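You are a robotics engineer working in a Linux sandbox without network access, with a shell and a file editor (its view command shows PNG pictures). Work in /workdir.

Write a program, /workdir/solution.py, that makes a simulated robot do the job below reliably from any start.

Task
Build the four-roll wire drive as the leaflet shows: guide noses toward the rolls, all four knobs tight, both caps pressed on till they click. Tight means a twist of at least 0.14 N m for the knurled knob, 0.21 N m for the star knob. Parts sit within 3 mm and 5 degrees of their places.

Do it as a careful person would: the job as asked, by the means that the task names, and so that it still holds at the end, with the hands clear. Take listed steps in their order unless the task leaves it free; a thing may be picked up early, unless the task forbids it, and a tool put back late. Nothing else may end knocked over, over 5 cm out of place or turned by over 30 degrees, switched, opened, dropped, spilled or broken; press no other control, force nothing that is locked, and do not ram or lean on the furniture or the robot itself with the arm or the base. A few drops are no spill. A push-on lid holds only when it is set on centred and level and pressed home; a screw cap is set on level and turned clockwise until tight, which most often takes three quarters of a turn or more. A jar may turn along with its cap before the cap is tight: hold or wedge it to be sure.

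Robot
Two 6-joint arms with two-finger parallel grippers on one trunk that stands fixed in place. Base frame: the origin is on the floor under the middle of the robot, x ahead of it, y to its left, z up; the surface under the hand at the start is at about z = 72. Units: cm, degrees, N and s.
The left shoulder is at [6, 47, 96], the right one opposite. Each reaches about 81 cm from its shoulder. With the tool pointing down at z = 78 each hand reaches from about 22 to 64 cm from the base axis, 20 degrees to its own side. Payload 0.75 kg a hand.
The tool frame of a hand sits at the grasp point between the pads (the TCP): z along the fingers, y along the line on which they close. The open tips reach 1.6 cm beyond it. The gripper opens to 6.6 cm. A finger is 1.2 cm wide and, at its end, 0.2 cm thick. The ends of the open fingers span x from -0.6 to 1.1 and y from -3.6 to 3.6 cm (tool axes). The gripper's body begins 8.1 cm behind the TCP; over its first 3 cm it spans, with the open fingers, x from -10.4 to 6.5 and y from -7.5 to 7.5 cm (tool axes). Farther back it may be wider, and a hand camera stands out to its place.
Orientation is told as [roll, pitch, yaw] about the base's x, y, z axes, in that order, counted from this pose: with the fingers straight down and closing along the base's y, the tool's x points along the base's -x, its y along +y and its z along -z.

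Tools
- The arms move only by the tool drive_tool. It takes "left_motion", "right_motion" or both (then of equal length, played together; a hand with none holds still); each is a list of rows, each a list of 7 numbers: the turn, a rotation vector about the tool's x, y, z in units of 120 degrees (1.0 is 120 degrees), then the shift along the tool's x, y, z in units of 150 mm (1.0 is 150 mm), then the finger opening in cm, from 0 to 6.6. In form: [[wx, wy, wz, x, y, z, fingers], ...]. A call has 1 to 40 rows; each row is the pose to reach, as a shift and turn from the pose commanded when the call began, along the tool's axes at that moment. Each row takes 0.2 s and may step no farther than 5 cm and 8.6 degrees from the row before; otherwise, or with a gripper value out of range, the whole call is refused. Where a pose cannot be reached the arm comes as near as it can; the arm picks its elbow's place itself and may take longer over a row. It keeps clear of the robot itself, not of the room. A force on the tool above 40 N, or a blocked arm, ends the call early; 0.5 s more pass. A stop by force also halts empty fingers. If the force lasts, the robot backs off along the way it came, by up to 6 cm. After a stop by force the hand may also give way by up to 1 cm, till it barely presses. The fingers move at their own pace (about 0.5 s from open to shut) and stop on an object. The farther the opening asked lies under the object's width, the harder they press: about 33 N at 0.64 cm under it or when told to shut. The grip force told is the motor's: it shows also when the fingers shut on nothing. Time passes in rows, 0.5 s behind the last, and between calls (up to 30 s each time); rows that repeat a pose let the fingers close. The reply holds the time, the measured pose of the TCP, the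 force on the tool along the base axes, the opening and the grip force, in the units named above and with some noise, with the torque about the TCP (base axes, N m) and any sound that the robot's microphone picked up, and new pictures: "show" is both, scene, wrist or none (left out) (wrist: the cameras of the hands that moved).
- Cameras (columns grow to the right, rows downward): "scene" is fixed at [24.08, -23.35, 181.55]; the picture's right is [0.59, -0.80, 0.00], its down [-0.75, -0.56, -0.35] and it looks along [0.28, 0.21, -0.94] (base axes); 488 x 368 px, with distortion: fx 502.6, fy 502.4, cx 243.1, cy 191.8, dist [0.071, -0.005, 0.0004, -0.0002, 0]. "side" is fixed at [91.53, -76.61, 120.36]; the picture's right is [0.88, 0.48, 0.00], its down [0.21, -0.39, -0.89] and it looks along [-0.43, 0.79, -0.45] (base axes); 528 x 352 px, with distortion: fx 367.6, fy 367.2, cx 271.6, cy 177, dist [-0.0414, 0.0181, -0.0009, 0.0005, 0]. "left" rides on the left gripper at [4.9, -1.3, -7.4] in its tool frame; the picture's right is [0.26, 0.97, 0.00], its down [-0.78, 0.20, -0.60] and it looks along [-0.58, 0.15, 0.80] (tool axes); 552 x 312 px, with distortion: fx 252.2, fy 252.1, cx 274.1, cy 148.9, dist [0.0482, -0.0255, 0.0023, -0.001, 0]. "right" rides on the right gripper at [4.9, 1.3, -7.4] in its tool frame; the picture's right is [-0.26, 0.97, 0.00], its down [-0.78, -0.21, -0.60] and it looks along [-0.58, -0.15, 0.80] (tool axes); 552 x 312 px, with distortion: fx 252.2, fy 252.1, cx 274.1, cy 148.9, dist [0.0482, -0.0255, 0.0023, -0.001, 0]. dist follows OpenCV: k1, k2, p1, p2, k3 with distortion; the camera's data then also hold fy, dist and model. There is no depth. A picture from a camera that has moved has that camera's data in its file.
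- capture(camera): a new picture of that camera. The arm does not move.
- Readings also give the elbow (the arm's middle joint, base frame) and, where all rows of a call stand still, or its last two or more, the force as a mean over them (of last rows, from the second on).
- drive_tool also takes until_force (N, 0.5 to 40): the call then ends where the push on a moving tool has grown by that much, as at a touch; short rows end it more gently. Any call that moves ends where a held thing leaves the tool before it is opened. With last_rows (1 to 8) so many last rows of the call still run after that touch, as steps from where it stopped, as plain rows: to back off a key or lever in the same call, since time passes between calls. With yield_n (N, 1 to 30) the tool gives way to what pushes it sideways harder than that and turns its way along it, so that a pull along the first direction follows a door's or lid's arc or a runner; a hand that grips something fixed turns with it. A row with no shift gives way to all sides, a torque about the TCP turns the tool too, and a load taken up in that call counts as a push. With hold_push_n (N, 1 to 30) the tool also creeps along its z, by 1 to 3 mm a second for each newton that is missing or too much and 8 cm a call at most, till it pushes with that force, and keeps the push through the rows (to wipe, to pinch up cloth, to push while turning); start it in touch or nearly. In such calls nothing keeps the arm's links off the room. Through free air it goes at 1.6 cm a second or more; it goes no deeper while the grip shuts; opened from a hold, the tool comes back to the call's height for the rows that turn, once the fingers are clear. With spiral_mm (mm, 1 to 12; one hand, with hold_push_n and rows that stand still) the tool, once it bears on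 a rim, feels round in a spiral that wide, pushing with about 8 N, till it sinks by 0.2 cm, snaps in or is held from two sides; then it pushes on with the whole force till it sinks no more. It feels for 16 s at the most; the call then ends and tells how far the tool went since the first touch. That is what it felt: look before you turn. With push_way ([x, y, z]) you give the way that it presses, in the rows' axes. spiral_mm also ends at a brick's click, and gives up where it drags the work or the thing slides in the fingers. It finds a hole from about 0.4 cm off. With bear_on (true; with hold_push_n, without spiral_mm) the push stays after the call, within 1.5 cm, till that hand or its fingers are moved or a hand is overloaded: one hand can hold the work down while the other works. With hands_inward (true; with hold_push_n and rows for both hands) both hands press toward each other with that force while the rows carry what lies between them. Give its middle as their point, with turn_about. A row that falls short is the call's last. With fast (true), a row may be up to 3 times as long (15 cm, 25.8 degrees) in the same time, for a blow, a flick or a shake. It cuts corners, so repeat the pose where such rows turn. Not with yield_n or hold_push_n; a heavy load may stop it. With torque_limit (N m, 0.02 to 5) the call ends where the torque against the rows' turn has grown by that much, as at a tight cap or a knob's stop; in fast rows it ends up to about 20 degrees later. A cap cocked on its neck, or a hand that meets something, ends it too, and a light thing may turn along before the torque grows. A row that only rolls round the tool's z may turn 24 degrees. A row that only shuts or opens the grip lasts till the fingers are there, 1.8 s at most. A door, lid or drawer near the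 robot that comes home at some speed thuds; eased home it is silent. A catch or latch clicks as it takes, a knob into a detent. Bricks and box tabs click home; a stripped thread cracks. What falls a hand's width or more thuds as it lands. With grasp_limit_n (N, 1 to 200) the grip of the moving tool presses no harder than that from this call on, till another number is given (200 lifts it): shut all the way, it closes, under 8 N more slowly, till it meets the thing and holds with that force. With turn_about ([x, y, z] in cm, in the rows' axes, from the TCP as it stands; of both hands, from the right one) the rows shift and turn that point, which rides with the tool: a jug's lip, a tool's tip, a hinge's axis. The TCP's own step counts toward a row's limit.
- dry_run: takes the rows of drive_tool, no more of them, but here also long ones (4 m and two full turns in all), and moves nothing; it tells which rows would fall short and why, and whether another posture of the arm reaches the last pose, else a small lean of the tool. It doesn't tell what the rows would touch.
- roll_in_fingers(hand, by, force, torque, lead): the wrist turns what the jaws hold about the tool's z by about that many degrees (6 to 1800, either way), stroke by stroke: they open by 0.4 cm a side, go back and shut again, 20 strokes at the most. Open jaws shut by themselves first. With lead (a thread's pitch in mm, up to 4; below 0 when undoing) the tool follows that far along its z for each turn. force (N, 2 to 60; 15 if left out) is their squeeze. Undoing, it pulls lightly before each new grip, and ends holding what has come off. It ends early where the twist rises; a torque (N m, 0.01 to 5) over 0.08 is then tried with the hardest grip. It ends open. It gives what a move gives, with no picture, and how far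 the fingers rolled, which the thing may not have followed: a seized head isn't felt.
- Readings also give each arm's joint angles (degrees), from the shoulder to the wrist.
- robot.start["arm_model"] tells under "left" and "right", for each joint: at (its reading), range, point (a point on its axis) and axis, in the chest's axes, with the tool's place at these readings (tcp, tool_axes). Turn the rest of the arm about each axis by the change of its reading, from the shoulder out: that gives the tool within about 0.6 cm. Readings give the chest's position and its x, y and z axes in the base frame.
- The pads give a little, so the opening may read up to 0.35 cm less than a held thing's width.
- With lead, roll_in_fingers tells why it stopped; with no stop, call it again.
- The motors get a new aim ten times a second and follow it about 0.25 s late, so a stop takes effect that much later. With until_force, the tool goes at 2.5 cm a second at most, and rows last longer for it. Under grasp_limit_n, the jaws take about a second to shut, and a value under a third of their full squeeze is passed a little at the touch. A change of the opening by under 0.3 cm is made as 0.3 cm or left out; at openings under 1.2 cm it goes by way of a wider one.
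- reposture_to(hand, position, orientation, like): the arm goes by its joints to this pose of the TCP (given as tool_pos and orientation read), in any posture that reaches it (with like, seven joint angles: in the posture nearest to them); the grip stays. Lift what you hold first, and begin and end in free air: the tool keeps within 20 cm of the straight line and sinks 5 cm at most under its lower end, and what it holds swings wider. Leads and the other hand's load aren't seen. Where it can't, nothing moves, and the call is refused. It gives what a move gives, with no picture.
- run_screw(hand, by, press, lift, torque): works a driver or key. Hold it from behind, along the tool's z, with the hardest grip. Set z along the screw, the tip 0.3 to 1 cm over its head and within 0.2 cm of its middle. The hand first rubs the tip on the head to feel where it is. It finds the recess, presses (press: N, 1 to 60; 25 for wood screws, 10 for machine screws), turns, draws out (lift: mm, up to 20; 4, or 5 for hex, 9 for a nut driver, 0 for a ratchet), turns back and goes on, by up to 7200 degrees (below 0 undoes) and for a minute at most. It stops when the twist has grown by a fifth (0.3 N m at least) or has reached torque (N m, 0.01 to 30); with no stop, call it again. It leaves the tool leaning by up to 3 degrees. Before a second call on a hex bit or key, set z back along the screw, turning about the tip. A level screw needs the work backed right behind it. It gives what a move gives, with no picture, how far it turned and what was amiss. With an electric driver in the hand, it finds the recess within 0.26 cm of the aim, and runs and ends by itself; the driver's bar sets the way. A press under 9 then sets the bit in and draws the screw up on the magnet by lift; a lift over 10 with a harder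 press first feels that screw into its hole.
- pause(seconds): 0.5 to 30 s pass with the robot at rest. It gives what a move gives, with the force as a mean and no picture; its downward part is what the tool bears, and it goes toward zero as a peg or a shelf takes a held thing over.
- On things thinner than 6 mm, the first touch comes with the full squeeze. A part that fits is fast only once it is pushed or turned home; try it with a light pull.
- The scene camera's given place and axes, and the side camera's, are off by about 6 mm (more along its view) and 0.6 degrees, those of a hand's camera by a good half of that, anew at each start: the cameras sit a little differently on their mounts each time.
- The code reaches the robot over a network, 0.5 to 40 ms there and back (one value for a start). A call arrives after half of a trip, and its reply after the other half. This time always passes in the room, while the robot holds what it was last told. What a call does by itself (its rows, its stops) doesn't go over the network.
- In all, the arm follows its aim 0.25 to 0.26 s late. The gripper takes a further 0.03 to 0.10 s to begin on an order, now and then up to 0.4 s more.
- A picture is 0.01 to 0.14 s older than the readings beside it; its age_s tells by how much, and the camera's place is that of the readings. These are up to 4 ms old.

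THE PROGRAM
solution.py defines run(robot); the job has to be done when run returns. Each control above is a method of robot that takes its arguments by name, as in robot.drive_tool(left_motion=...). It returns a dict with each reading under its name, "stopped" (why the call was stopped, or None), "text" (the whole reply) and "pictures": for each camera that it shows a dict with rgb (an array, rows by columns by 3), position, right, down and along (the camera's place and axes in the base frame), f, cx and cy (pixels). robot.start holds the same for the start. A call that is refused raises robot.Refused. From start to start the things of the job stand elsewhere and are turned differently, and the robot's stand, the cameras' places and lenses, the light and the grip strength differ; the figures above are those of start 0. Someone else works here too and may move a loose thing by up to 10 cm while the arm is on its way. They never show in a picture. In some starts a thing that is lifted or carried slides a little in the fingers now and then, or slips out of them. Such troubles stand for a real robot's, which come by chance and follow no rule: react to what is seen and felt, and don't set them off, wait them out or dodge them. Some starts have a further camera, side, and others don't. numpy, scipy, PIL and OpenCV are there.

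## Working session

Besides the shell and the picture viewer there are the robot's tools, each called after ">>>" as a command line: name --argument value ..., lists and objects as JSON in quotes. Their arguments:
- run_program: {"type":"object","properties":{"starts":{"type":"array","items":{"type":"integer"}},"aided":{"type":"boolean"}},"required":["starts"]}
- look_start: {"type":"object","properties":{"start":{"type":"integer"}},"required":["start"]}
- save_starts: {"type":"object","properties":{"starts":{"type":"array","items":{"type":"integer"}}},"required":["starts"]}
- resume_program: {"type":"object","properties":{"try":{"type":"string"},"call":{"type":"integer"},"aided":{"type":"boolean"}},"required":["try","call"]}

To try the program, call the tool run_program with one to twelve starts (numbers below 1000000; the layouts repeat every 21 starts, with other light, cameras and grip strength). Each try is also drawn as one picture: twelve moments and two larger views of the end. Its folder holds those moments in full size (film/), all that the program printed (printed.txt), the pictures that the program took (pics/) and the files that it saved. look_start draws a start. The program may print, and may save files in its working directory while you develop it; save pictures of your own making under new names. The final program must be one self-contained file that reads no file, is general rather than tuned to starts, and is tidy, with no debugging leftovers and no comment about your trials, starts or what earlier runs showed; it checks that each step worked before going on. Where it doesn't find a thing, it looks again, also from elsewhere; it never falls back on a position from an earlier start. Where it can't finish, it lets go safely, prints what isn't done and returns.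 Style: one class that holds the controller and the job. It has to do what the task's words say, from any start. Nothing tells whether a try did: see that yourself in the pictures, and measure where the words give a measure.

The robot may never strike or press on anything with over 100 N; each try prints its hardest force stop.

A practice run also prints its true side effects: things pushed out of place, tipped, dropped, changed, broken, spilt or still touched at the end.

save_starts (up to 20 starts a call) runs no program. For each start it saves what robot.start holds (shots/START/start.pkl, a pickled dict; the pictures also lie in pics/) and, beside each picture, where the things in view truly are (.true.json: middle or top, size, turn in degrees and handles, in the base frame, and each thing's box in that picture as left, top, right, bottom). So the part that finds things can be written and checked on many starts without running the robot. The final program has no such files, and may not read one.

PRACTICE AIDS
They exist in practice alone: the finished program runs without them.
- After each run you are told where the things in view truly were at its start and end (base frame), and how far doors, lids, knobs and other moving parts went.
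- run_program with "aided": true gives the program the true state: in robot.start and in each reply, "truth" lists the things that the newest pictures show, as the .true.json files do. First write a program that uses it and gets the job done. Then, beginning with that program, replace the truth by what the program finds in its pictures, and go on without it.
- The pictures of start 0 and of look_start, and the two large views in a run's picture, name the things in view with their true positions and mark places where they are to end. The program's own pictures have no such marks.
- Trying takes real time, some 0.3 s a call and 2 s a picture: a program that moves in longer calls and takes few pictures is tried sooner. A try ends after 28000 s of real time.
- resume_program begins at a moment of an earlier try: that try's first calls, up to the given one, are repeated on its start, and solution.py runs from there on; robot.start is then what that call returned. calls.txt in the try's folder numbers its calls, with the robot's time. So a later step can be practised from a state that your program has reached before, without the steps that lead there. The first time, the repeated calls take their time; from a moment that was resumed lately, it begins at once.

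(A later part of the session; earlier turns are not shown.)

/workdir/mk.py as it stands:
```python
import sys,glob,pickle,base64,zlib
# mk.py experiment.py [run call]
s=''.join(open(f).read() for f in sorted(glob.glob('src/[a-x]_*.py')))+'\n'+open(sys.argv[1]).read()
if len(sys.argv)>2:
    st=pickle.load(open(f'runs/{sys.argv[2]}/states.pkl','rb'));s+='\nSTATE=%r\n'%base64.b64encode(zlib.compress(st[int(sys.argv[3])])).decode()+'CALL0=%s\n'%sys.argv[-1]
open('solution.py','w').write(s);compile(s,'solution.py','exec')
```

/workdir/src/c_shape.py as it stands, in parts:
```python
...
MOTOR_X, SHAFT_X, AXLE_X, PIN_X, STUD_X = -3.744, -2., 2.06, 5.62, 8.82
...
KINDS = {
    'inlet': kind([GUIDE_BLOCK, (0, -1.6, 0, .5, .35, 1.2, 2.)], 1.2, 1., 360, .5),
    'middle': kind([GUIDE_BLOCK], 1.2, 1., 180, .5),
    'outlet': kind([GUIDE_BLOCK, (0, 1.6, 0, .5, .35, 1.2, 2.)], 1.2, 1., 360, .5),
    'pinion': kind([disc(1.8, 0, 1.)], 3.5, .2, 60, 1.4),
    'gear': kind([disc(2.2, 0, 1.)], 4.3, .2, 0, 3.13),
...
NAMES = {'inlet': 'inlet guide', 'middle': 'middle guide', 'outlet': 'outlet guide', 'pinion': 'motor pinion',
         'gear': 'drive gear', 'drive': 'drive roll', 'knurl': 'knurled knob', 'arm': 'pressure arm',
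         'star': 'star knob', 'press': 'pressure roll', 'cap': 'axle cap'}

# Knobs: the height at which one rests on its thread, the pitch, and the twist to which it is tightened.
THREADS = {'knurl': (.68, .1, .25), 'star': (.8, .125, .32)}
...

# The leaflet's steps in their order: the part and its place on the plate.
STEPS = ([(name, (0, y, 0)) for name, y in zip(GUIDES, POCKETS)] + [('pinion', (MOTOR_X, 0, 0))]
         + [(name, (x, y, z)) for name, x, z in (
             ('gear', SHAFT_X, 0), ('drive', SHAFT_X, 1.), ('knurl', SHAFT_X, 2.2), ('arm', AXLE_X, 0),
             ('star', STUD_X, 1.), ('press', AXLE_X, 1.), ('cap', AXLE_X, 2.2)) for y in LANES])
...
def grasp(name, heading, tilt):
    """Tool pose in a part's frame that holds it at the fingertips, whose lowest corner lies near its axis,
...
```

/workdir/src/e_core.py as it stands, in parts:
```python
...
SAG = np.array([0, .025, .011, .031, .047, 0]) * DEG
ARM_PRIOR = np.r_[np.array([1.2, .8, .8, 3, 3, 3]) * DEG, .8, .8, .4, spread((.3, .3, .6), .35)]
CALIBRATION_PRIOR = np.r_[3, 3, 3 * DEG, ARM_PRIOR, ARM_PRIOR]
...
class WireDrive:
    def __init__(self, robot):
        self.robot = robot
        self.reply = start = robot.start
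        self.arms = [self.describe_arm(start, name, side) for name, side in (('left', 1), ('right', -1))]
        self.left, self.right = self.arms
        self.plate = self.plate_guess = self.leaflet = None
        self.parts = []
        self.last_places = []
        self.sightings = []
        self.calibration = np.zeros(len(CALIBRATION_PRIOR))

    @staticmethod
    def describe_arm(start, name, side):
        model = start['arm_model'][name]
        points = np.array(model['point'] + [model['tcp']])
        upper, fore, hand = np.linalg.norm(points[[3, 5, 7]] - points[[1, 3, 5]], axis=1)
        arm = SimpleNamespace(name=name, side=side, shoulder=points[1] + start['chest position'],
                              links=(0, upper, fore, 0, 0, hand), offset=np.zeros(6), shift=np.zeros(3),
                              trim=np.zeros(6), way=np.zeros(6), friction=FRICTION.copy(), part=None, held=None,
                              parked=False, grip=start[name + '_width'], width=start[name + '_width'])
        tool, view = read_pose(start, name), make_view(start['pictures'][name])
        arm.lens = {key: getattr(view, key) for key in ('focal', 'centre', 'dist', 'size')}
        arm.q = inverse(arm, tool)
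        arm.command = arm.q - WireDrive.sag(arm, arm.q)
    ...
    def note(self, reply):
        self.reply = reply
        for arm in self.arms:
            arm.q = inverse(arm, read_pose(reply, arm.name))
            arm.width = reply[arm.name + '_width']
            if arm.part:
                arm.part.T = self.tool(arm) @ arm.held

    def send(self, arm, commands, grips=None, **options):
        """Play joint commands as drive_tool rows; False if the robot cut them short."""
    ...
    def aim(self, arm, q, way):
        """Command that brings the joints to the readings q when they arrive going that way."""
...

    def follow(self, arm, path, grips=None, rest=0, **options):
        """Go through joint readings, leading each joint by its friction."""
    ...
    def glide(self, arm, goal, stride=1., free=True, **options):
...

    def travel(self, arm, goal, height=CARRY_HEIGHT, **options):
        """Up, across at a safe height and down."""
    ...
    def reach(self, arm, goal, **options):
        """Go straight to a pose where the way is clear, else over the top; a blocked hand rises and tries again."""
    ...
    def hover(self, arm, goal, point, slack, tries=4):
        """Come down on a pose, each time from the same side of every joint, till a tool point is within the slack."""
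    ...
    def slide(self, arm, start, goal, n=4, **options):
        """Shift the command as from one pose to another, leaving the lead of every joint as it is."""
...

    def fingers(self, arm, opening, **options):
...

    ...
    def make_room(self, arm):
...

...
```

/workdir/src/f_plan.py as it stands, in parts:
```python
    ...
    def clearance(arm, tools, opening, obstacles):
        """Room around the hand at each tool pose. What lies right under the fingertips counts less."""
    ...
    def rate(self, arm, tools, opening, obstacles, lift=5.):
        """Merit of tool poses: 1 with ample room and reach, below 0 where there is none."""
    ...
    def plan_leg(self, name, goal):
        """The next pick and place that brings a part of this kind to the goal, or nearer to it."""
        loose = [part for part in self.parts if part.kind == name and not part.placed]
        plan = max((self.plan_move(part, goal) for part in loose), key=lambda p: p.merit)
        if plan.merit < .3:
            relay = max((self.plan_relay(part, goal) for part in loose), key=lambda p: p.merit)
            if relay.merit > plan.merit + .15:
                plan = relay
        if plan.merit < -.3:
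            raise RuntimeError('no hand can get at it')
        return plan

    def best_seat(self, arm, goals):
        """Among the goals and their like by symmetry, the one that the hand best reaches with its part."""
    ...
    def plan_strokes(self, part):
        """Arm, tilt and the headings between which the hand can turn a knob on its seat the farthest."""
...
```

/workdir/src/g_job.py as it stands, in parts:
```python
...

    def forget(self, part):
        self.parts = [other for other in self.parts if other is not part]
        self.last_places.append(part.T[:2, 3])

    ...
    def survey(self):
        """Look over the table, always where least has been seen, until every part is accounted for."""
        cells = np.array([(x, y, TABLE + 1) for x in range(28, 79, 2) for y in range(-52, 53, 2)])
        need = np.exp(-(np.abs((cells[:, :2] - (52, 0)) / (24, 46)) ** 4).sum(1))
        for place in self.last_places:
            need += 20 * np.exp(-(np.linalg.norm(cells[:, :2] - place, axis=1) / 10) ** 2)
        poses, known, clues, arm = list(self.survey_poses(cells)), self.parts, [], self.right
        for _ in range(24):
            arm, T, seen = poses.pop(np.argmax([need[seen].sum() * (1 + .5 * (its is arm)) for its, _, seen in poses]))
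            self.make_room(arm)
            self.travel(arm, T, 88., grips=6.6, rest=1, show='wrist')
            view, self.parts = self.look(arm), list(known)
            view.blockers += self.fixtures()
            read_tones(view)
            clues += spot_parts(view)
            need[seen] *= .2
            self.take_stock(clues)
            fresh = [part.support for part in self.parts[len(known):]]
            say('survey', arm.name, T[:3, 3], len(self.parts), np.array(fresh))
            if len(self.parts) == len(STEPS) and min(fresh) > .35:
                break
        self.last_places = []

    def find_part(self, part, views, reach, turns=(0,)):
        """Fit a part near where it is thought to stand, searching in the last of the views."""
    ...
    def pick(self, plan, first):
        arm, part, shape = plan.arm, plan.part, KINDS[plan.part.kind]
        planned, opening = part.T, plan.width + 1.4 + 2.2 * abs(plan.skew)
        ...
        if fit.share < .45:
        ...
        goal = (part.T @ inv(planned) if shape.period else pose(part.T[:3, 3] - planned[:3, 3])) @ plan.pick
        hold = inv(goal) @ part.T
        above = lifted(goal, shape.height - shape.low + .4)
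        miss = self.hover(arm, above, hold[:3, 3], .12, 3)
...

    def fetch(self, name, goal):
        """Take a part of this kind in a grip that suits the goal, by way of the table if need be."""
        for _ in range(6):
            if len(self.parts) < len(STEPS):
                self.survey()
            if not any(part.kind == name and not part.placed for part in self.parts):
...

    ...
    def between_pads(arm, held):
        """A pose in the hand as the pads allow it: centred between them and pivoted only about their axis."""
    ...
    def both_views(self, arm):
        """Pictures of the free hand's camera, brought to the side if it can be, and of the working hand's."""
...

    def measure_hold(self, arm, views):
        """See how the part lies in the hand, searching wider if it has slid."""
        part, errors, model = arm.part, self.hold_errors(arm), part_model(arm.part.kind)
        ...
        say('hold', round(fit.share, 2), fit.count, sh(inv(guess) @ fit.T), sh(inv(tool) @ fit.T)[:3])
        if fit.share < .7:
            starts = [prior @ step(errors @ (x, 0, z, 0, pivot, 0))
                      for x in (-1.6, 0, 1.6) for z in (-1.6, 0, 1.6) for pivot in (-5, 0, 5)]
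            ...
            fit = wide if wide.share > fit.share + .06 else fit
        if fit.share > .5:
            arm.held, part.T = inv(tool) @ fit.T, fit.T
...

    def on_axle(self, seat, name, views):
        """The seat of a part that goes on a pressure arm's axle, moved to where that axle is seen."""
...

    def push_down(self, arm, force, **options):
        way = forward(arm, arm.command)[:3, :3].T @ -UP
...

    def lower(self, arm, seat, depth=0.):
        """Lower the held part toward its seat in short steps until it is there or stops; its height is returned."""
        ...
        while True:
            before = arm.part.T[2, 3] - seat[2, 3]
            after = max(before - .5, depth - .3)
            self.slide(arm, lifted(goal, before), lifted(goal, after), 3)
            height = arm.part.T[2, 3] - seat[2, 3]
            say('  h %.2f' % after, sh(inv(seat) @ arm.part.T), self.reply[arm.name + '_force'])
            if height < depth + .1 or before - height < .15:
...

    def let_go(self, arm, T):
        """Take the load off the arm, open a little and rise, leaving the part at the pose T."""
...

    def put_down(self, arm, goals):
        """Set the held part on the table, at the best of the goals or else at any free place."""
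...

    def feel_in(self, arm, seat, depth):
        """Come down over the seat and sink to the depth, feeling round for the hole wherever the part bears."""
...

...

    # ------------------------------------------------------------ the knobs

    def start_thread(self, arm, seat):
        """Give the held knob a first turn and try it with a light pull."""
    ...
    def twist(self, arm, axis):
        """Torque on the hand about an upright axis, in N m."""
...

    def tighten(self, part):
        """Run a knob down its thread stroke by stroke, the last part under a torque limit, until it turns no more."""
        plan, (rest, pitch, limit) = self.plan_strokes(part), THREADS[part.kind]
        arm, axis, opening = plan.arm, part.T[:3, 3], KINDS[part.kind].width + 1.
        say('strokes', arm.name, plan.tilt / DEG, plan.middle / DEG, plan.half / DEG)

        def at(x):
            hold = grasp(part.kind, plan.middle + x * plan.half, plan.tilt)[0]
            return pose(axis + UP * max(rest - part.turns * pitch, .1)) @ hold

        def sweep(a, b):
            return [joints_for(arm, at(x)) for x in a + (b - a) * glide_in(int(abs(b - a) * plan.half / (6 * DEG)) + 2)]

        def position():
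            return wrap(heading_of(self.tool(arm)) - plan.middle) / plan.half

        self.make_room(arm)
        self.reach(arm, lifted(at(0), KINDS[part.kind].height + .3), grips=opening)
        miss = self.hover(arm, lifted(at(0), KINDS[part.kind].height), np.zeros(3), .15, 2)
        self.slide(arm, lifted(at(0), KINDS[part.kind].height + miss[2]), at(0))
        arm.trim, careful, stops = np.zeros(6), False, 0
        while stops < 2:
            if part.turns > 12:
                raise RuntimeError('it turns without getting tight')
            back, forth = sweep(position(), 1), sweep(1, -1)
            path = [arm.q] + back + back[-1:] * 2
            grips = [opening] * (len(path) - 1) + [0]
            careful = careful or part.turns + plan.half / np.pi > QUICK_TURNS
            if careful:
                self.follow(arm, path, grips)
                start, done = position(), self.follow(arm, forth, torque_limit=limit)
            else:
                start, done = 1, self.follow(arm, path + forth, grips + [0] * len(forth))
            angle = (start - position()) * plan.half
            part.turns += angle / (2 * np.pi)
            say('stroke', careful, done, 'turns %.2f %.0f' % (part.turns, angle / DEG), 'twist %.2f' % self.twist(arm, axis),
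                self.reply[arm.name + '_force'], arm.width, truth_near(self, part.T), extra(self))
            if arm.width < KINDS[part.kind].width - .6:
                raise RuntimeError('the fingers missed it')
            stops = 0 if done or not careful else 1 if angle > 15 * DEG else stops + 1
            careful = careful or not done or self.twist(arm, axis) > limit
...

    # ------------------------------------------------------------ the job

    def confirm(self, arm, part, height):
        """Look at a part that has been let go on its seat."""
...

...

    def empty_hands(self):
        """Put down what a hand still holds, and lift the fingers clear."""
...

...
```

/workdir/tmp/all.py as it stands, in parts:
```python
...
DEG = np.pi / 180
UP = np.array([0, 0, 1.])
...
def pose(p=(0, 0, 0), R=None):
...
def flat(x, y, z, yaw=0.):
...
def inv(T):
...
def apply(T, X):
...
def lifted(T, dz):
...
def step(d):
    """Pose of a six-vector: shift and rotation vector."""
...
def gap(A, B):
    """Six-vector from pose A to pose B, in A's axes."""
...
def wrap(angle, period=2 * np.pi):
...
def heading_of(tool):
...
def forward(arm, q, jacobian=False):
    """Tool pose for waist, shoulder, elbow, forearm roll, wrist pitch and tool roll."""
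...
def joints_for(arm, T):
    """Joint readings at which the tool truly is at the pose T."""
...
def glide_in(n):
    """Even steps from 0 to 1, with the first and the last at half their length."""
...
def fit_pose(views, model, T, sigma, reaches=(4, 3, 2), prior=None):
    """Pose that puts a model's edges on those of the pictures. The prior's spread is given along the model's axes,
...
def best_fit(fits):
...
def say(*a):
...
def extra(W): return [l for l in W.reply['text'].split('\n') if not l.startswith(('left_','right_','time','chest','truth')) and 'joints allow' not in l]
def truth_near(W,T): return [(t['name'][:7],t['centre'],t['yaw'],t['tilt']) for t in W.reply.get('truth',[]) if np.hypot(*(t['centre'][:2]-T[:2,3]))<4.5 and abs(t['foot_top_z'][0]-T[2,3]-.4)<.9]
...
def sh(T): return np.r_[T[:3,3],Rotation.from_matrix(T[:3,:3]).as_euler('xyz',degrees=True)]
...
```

```bash
cd /workdir; mkdir -p old/src_0200; cp src/* old/src_0200/; cat > ed1.py <<'E'
import re
def sub(f,a,b):
    s=open(f).read();assert s.count(a)==1,(f,a,s.count(a));open(f,'w').write(s.replace(a,b))
def between(f,a,b,new):
    s=open(f).read();i=s.index(a);j=s.index(b,i);open(f,'w').write(s[:i]+new+s[j:])
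E
cat > ed2.py <<'E'
from ed1 import *
c,e,g='src/c_shape.py','src/e_core.py','src/g_job.py'
between(c,"# Knobs: the height","# The leaflet's steps","""# Knobs: the height at which one rests on its thread, the pitch, and the twist that counts as tight.
THREADS = {'knurl': (.68, .1, .14), 'star': (.8, .125, .21)}
CAP_REST = .2

""")
sub(e,"ARM_PRIOR = np","GIVE = np.array([.4, .42, .8, .8, .8, .8]) * DEG  # of each joint, per N m\nARM_PRIOR = np")
sub(e,"        self.sightings = []\n        self.cal","        self.sounds = ''\n        self.sightings = []\n        self.cal")
sub(e,"        self.reply = reply\n","        self.reply = reply\n        self.sounds += str(reply.get('heard') or '')\n")
sub(g,"""            say('survey', arm.name, T[:3, 3], len(self.parts), np.array(fresh))
            if len(self.parts) == len(STEPS) and min(fresh) > .35:
                break
""","""            say('survey', arm.name, T[:3, 3], len(self.parts), np.array([p.support for p in self.parts[len(known):]]))
            if len(self.parts) == len(STEPS):
                if not doubtful:
                    break
                for place in doubtful:
                    need += 3 * np.exp(-(np.linalg.norm(cells[:, :2] - place, axis=1) / 4) ** 2)
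""")
sub(g,"fresh = [part.support for part in self.parts[len(known):]]","doubtful = [part.T[:2, 3] for part in self.parts[len(known):] if part.support < .35]")
between(g,"        hold = inv(goal) @ part.T\n","    def fetch",'''        arm.square, self.sounds = inv(goal) @ part.T @ flat(0, 0, 0, plan.skew), ''
        self.grip(arm, part, goal, plan.width, 2.2 * abs(plan.skew))

    def grip(self, arm, part, goal, width, slack=0.):
        """Bring the open fingers down to a pose beside a part and shut them on it."""
        shape, opening = KINDS[part.kind], arm.grip
        above = lifted(goal, shape.height - shape.low + .4)
        miss = self.hover(arm, above, arm.square[:3, 3], .12, 3)
        self.slide(arm, lifted(above, miss[2]), goal, 6)
        say('down miss', self.tool(arm)[:3, 3] - goal[:3, 3])
        if self.tool(arm)[2, 3] > goal[2, 3] + .45:
            raise RuntimeError('the fingers did not get down beside it')
        self.fingers(arm, 0)
        say('width', arm.width, self.reply[arm.name + '_finger_force'], self.tool(arm)[:3, 3] - goal[:3, 3])
        if not -.45 < arm.width - width < .25 + slack:
            self.fingers(arm, opening)
            raise RuntimeError('the grip has the wrong width')
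        arm.part, arm.held = part, self.between_pads(arm, inv(self.tool(arm)) @ part.T)

''')
between(g,"            if len(self.parts) < len(STEPS):\n                self.survey()","            rough =","""            if self.last_places or not self.loose(name):
                self.survey()
            if not self.loose(name):
                raise LookupError('it is nowhere to be seen')
""")
sub(g,"    def forget(self, part):","""    def loose(self, name):
        return [part for part in self.parts if part.kind == name and not part.placed]

    def forget(self, part):""")
sub('src/f_plan.py',"        loose = [part for part in self.parts if part.kind == name and not part.placed]\n","        loose = self.loose(name)\n")
sub(g,'''    def measure_hold(self, arm, views):
        """See how the part lies in the hand, searching wider if it has slid."""''','''    def measure_hold(self, arm, views, suspect):
        """See how the part lies in the hand, searching wider if it may have slid."""''')
between(g,"        if fit.share < .7:\n            starts","        if fit.share > .5:","""        if fit.share < (.8 if suspect else .66):
            shifts = np.linspace(-2.4, 2.4, 5)
            starts = [prior @ step(errors @ (x, 0, z, 0, pivot, 0)) for x in shifts for z in shifts for pivot in (-4, 0, 4)]
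            wide = best_fit([fit_pose(views, model, T, errors, (5, 3, 2)) for T in starts])
            say('wide', round(wide.share, 2), wide.count, sh(inv(guess) @ wide.T))
            fit = wide if wide.share > max(fit.share + .12, .66) else fit
""")
between(g,"    def push_down","    def lower",'''    @staticmethod
    def height(arm, seat):
        return arm.part.T[2, 3] - seat[2, 3]

''')
sub(g,"before = arm.part.T[2, 3] - seat[2, 3]","before = self.height(arm, seat)")
sub(g,"height = arm.part.T[2, 3] - seat[2, 3]\n            say('  h","height = self.height(arm, seat)\n            say('  h")
between(g,"    def let_go","    def put_down",'''    def relax(self, arm):
        """Take the load off an arm whose part bears on something."""
        arm.way = np.zeros(6)
        self.send(arm, [self.aim(arm, arm.q, 0)] * 2)

    def let_go(self, arm, T):
        """Open as wide as there is room and rise, leaving the part at the pose T."""
        self.relax(arm)
        part, tool, opening = arm.part, self.tool(arm), arm.width + .85
        part.T, arm.part = T, None
        way_up, obstacles = [lifted(tool, dz) for dz in range(4)], self.obstacles(part)
        for _ in range(3):
            opening += .6 * (self.clearance(arm, way_up, opening + .6, obstacles).min() > .2)
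        self.fingers(arm, min(opening, 6.6))
        say('release', opening, self.tool(arm)[:3, 3] - tool[:3, 3])
        self.glide(arm, lifted(tool, KINDS[part.kind].height + 1.5))

''')
between(g,"    def feel_in","    # ------------------------------------------------------------ the knobs",'''    def seek_hole(self, arm):
        """Feel round under a light push. The search has to end in a stop, which alone tells where the command is."""
        way = forward(arm, arm.command)[:3, :3].T @ -UP
        self.send(arm, [arm.command] * 2, hold_push_n=6, push_way=way.tolist(), spiral_mm=3)
        if not self.reply['stopped']:
            self.slide(arm, self.tool(arm), lifted(self.tool(arm), -1), 12, until_force=1)

    def feel_in(self, arm, seat):
        """Come down over the seat and sink onto it, feeling round for the hole wherever the part bears."""
        name = arm.part.kind
        depth = THREADS[name][0] if name in THREADS else CAP_REST if name == 'cap' else 0.
        point = apply(arm.held, (STUD_X - AXLE_X if name == 'arm' else 0, 0, 0))
        self.hover(arm, lifted(seat @ inv(arm.held), KINDS[name].entry + .35), point, .07)
        for _ in range(3):
            height = self.lower(arm, seat, depth)
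            if height > depth + .17:
                self.seek_hole(arm)
                say('  spiral', sh(inv(seat) @ arm.part.T), extra(self))
            if self.height(arm, seat) <= depth + .17:
                return True
            if self.height(arm, seat) > height - .15:
                break
        return False

    def insert(self, arm, goal):
        """Bring the held part onto its seat, lining it up anew whenever it does not go on; the seat is returned."""
        part, name, seat = arm.part, arm.part.kind, None
        for attempt in range(5):
            if seat is None:
                seat = self.best_seat(arm, [goal])
                if seat is None:
                    break
                self.make_room(arm)
                self.stage = 'over ' + name
                self.travel(arm, lifted(seat @ inv(arm.held), KINDS[name].entry + 1.))
            views = self.both_views(arm)
            if not self.measure_hold(arm, views, attempt > 0):
                break
            if name in ('press', 'cap'):
                seat = self.on_axle(seat, 'arm' if name == 'press' else 'press', views)
            if self.rate(arm, [seat @ inv(arm.held)], arm.width + .5, self.obstacles(part))[0] < -.45:
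                seat = None
                continue
            self.stage = 'insert ' + name
            if self.feel_in(arm, seat) and self.secure(arm, seat) or not self.draw_off(arm, seat):
                say('seated', sh(inv(seat) @ part.T), truth_near(self, seat))
                return seat
        raise RuntimeError('it did not go onto its place')

    def draw_off(self, arm, seat):
        """Lift the held part straight off its seat; False if it holds fast there."""
        self.relax(arm)
        rise = KINDS[arm.part.kind].entry + 1. - self.height(arm, seat)
        return not self.clicked(arm.part) and self.glide(arm, lifted(self.tool(arm), rise), until_force=22)

    def secure(self, arm, seat):
        """Before the fingers open: a cap has to click, a knob to take on its thread."""
        if arm.part.kind == 'cap':
            return self.press_home(arm, seat)
        return arm.part.kind not in THREADS or self.start_thread(arm, seat)

    # ------------------------------------------------------------ the caps

    def clicked(self, part):
        return part.kind == 'cap' and ('snap' in self.sounds or 'click' in self.sounds)

    def press_home(self, arm, seat):
        """Press the cap straight down, harder step by step, till it clicks; between tries it may level itself."""
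        for _ in range(3):
            for _ in range(16):
                felt = np.array(self.reply.get(arm.name + '_mean force', self.reply[arm.name + '_force']))
                say('push', felt, sh(inv(seat) @ arm.part.T), truth_near(self, seat)[-1:])
                if self.clicked(arm.part) or np.linalg.norm(felt) > 32:
                    break
                torques = forward(arm, arm.q, True)[1][:3].T @ np.r_[.5 * felt[:2], -3.] / 100
                self.send(arm, [arm.command + GIVE * torques] * 2)
            self.relax(arm)
            if self.clicked(arm.part):
                return True
            self.send(arm, [arm.command] * 4, [arm.width + .7] * 2 + [0] * 2)
        return False

''')
between(g,"    def tighten","    # ------------------------------------------------------------ the job",'''    def tighten(self, part):
        """Run a knob down its thread stroke by stroke, then nip it up in small steps till the twist is high enough."""
        plan, (rest, pitch, tight) = self.plan_strokes(part), THREADS[part.kind]
        arm, axis, shape = plan.arm, part.T[:3, 3], KINDS[part.kind]
        say('strokes', arm.name, plan.tilt / DEG, plan.middle / DEG, plan.half / DEG)

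        def at(angle):
            hold = grasp(part.kind, plan.middle + angle, plan.tilt)[0]
            return pose(axis + UP * max(rest - part.turns * pitch, .1)) @ hold

        def position():
            return wrap(heading_of(self.tool(arm)) - plan.middle)

        def sweep(end):
            start = position()
            angles = start + (end - start) * glide_in(int(abs(end - start) / (6 * DEG)) + 2)
            return [joints_for(arm, at(angle)) for angle in angles]

        def take_hold(angle):
            path = sweep(angle)
            self.fingers(arm, shape.width + 1.)
            self.follow(arm, path + path[-1:] * 2, [arm.grip] * (len(path) + 1) + [0])
            if arm.width < shape.width - .6:
                raise RuntimeError('the fingers missed it')
            return position()

        self.make_room(arm)
        self.reach(arm, lifted(at(0), shape.height + .3), grips=shape.width + 1.)
        miss = self.hover(arm, lifted(at(0), shape.height), np.zeros(3), .15, 2)
        self.slide(arm, lifted(at(0), shape.height + miss[2]), at(0))
        arm.trim, idle, gained = np.zeros(6), [.1], 0.
        while gained < tight + .03:
            if part.turns > 12:
                raise RuntimeError('it turns without getting tight')
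            start = take_hold(plan.half)
            free = self.follow(arm, sweep(-plan.half), torque_limit=tight + .11)
            part.turns += max(start - position(), 10 * DEG) / (2 * np.pi)
            say('stroke', free, 'turns %.2f' % part.turns, 'twist %.2f' % self.twist(arm, axis),
                self.reply[arm.name + '_force'], arm.width, truth_near(self, part.T))
            if free and self.twist(arm, axis) < np.median(idle) + tight:
                idle.append(self.twist(arm, axis))
                continue
            start = take_hold(min(plan.half, 14 * DEG))
            for angle in np.arange(start, -min(plan.half, 14 * DEG), -1.5 * DEG):
                self.follow(arm, [joints_for(arm, at(angle))] * 2)
                gained = self.twist(arm, axis) - np.median(idle)
                say(' nip %.1f %.1f gained %.2f idle %.2f' % (angle / DEG, position() / DEG, gained, np.median(idle)), truth_near(self, part.T))
                if gained > tight + .12:
                    break
        self.fingers(arm, shape.width + 1.)
        say('opened', truth_near(self, part.T))
        self.follow(arm, sweep(0))
        self.glide(arm, lifted(self.tool(arm), shape.height + 1.5))
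        say('risen', truth_near(self, part.T))

''')
between(g,"    def confirm","    def empty_hands",'''    def confirm(self, arm, part):
        """Whether a part that has been let go is seen on its seat."""
        fit = self.find_part(part, self.both_views(arm)[::-1], 6)
        say('confirm', round(fit.share, 2), fit.count, sh(inv(part.T) @ fit.T), truth_near(self, part.T))
        return fit.share > .45 and np.abs(gap(part.T, fit.T)[:3]).max() < .3

    def place(self, name, goal):
        """Fetch a part and leave it on its seat; one that is not seen to sit there is taken up and set again."""
        arm = self.fetch(name, goal)
        part = arm.part
        for attempt in range(3):
            seat, tool, width = self.insert(arm, goal), self.tool(arm), arm.width
            self.stage = 'release ' + name
            self.let_go(arm, seat)
            if name in THREADS or name == 'cap' or self.confirm(arm, part):
                break
            if attempt == 2:
                print(f'{NAMES[name]}: felt to be seated, but not seen clearly')
                break
            self.stage = 'regrip ' + name
            self.grip(arm, part, tool, width + .15)
            self.draw_off(arm, seat)
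        part.placed, part.turns = True, 0.
        return part

    def mount(self, name, slot):
        """One step of the leaflet, begun anew after any setback."""
        part, patience = None, 10
        while patience > 0:
            try:
                part = part or self.place(name, self.plate @ pose(slot))
                if name in THREADS:
                    self.stage = 'tighten ' + name
                    self.tighten(part)
                return True
            except (RuntimeError, LookupError, self.robot.Refused) as setback:
                print(f'{NAMES[name]}: {setback}')
                say('SETBACK', name, setback)
                self.stage = 'recover ' + name
                self.empty_hands()
                patience -= 5 if isinstance(setback, LookupError) else 1
        return False

''')
E
python ed2.py && python mk.py full.py && grep -n "QUICK\|push_down\|reach_over" src/*.py
```

```text
(no output)
```

```bash
cd /workdir; cat > ed2.py <<'E'
from ed1 import *
g='src/g_job.py'
sub(g,"                self.travel(arm, lifted(seat @ inv(arm.held), KINDS[name].entry + 1.))","                self.reach(arm, lifted(seat @ inv(arm.held), KINDS[name].entry + 1.))")
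sub(g,"""            path = sweep(angle)
            self.fingers(arm, shape.width + 1.)
            self.follow(arm, path + path[-1:] * 2, [arm.grip] * (len(path) + 1) + [0])
""","""            path = [arm.q] + sweep(angle)
            self.follow(arm, path + path[-1:] * 2, [shape.width + 1.] * (len(path) + 1) + [0])
""")
E
python ed2.py && python mk.py full.py && cat > lint.py <<'E'
import ast,sys,builtins,symtable
s=open(sys.argv[1] if len(sys.argv)>1 else 'solution.py').read();t=symtable.symtable(s,'s','exec');G={x.get_name() for x in t.get_symbols() if x.is_assigned() or x.is_imported() or x.is_namespace()}|set(dir(builtins))
def walk(t):
    for x in t.get_symbols():
        if x.is_global() and x.is_referenced() and x.get_name() not in G: print('undefined',x.get_name(),'in',t.get_name())
    for c in t.get_children(): walk(c)
walk(t)
A=ast.parse(s);C=[n for n in A.body if isinstance(n,ast.ClassDef) and n.name=='WireDrive'][0];M={n.name:n for n in C.body if isinstance(n,ast.FunctionDef)}
st={n.attr for n in ast.walk(C) if isinstance(n,ast.Attribute) and isinstance(n.ctx,ast.Store)}
for n in ast.walk(C):
    if isinstance(n,ast.Attribute) and isinstance(n.value,ast.Name) and n.value.id=='self' and n.attr not in M and n.attr not in st: print('no attr',n.attr,n.lineno)
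    if isinstance(n,ast.Call) and isinstance(n.func,ast.Attribute) and getattr(n.func.value,'id','')=='self' and n.func.attr in M:
        f=M[n.func.attr];k=len(f.args.args)-(not f.decorator_list);lo=k-len(f.args.defaults)
        if not any(isinstance(a,ast.Starred) for a in n.args) and not lo<=len(n.args)+len([w for w in n.keywords if w.arg in [a.arg for a in f.args.args]])<=k: print('args',n.func.attr,n.lineno)
used={n.id for n in ast.walk(A) if isinstance(n,ast.Name) and isinstance(n.ctx,ast.Load)}|{n.attr for n in ast.walk(A) if isinstance(n,ast.Attribute)}
print('unused',[x for x in list(M)+[x.get_name() for x in t.get_symbols() if x.is_assigned() or x.is_imported()] if x not in used])
E
python lint.py
```

```text
undefined TAP in say
unused ['__init__', 'time', 'truepose', 'run']
```

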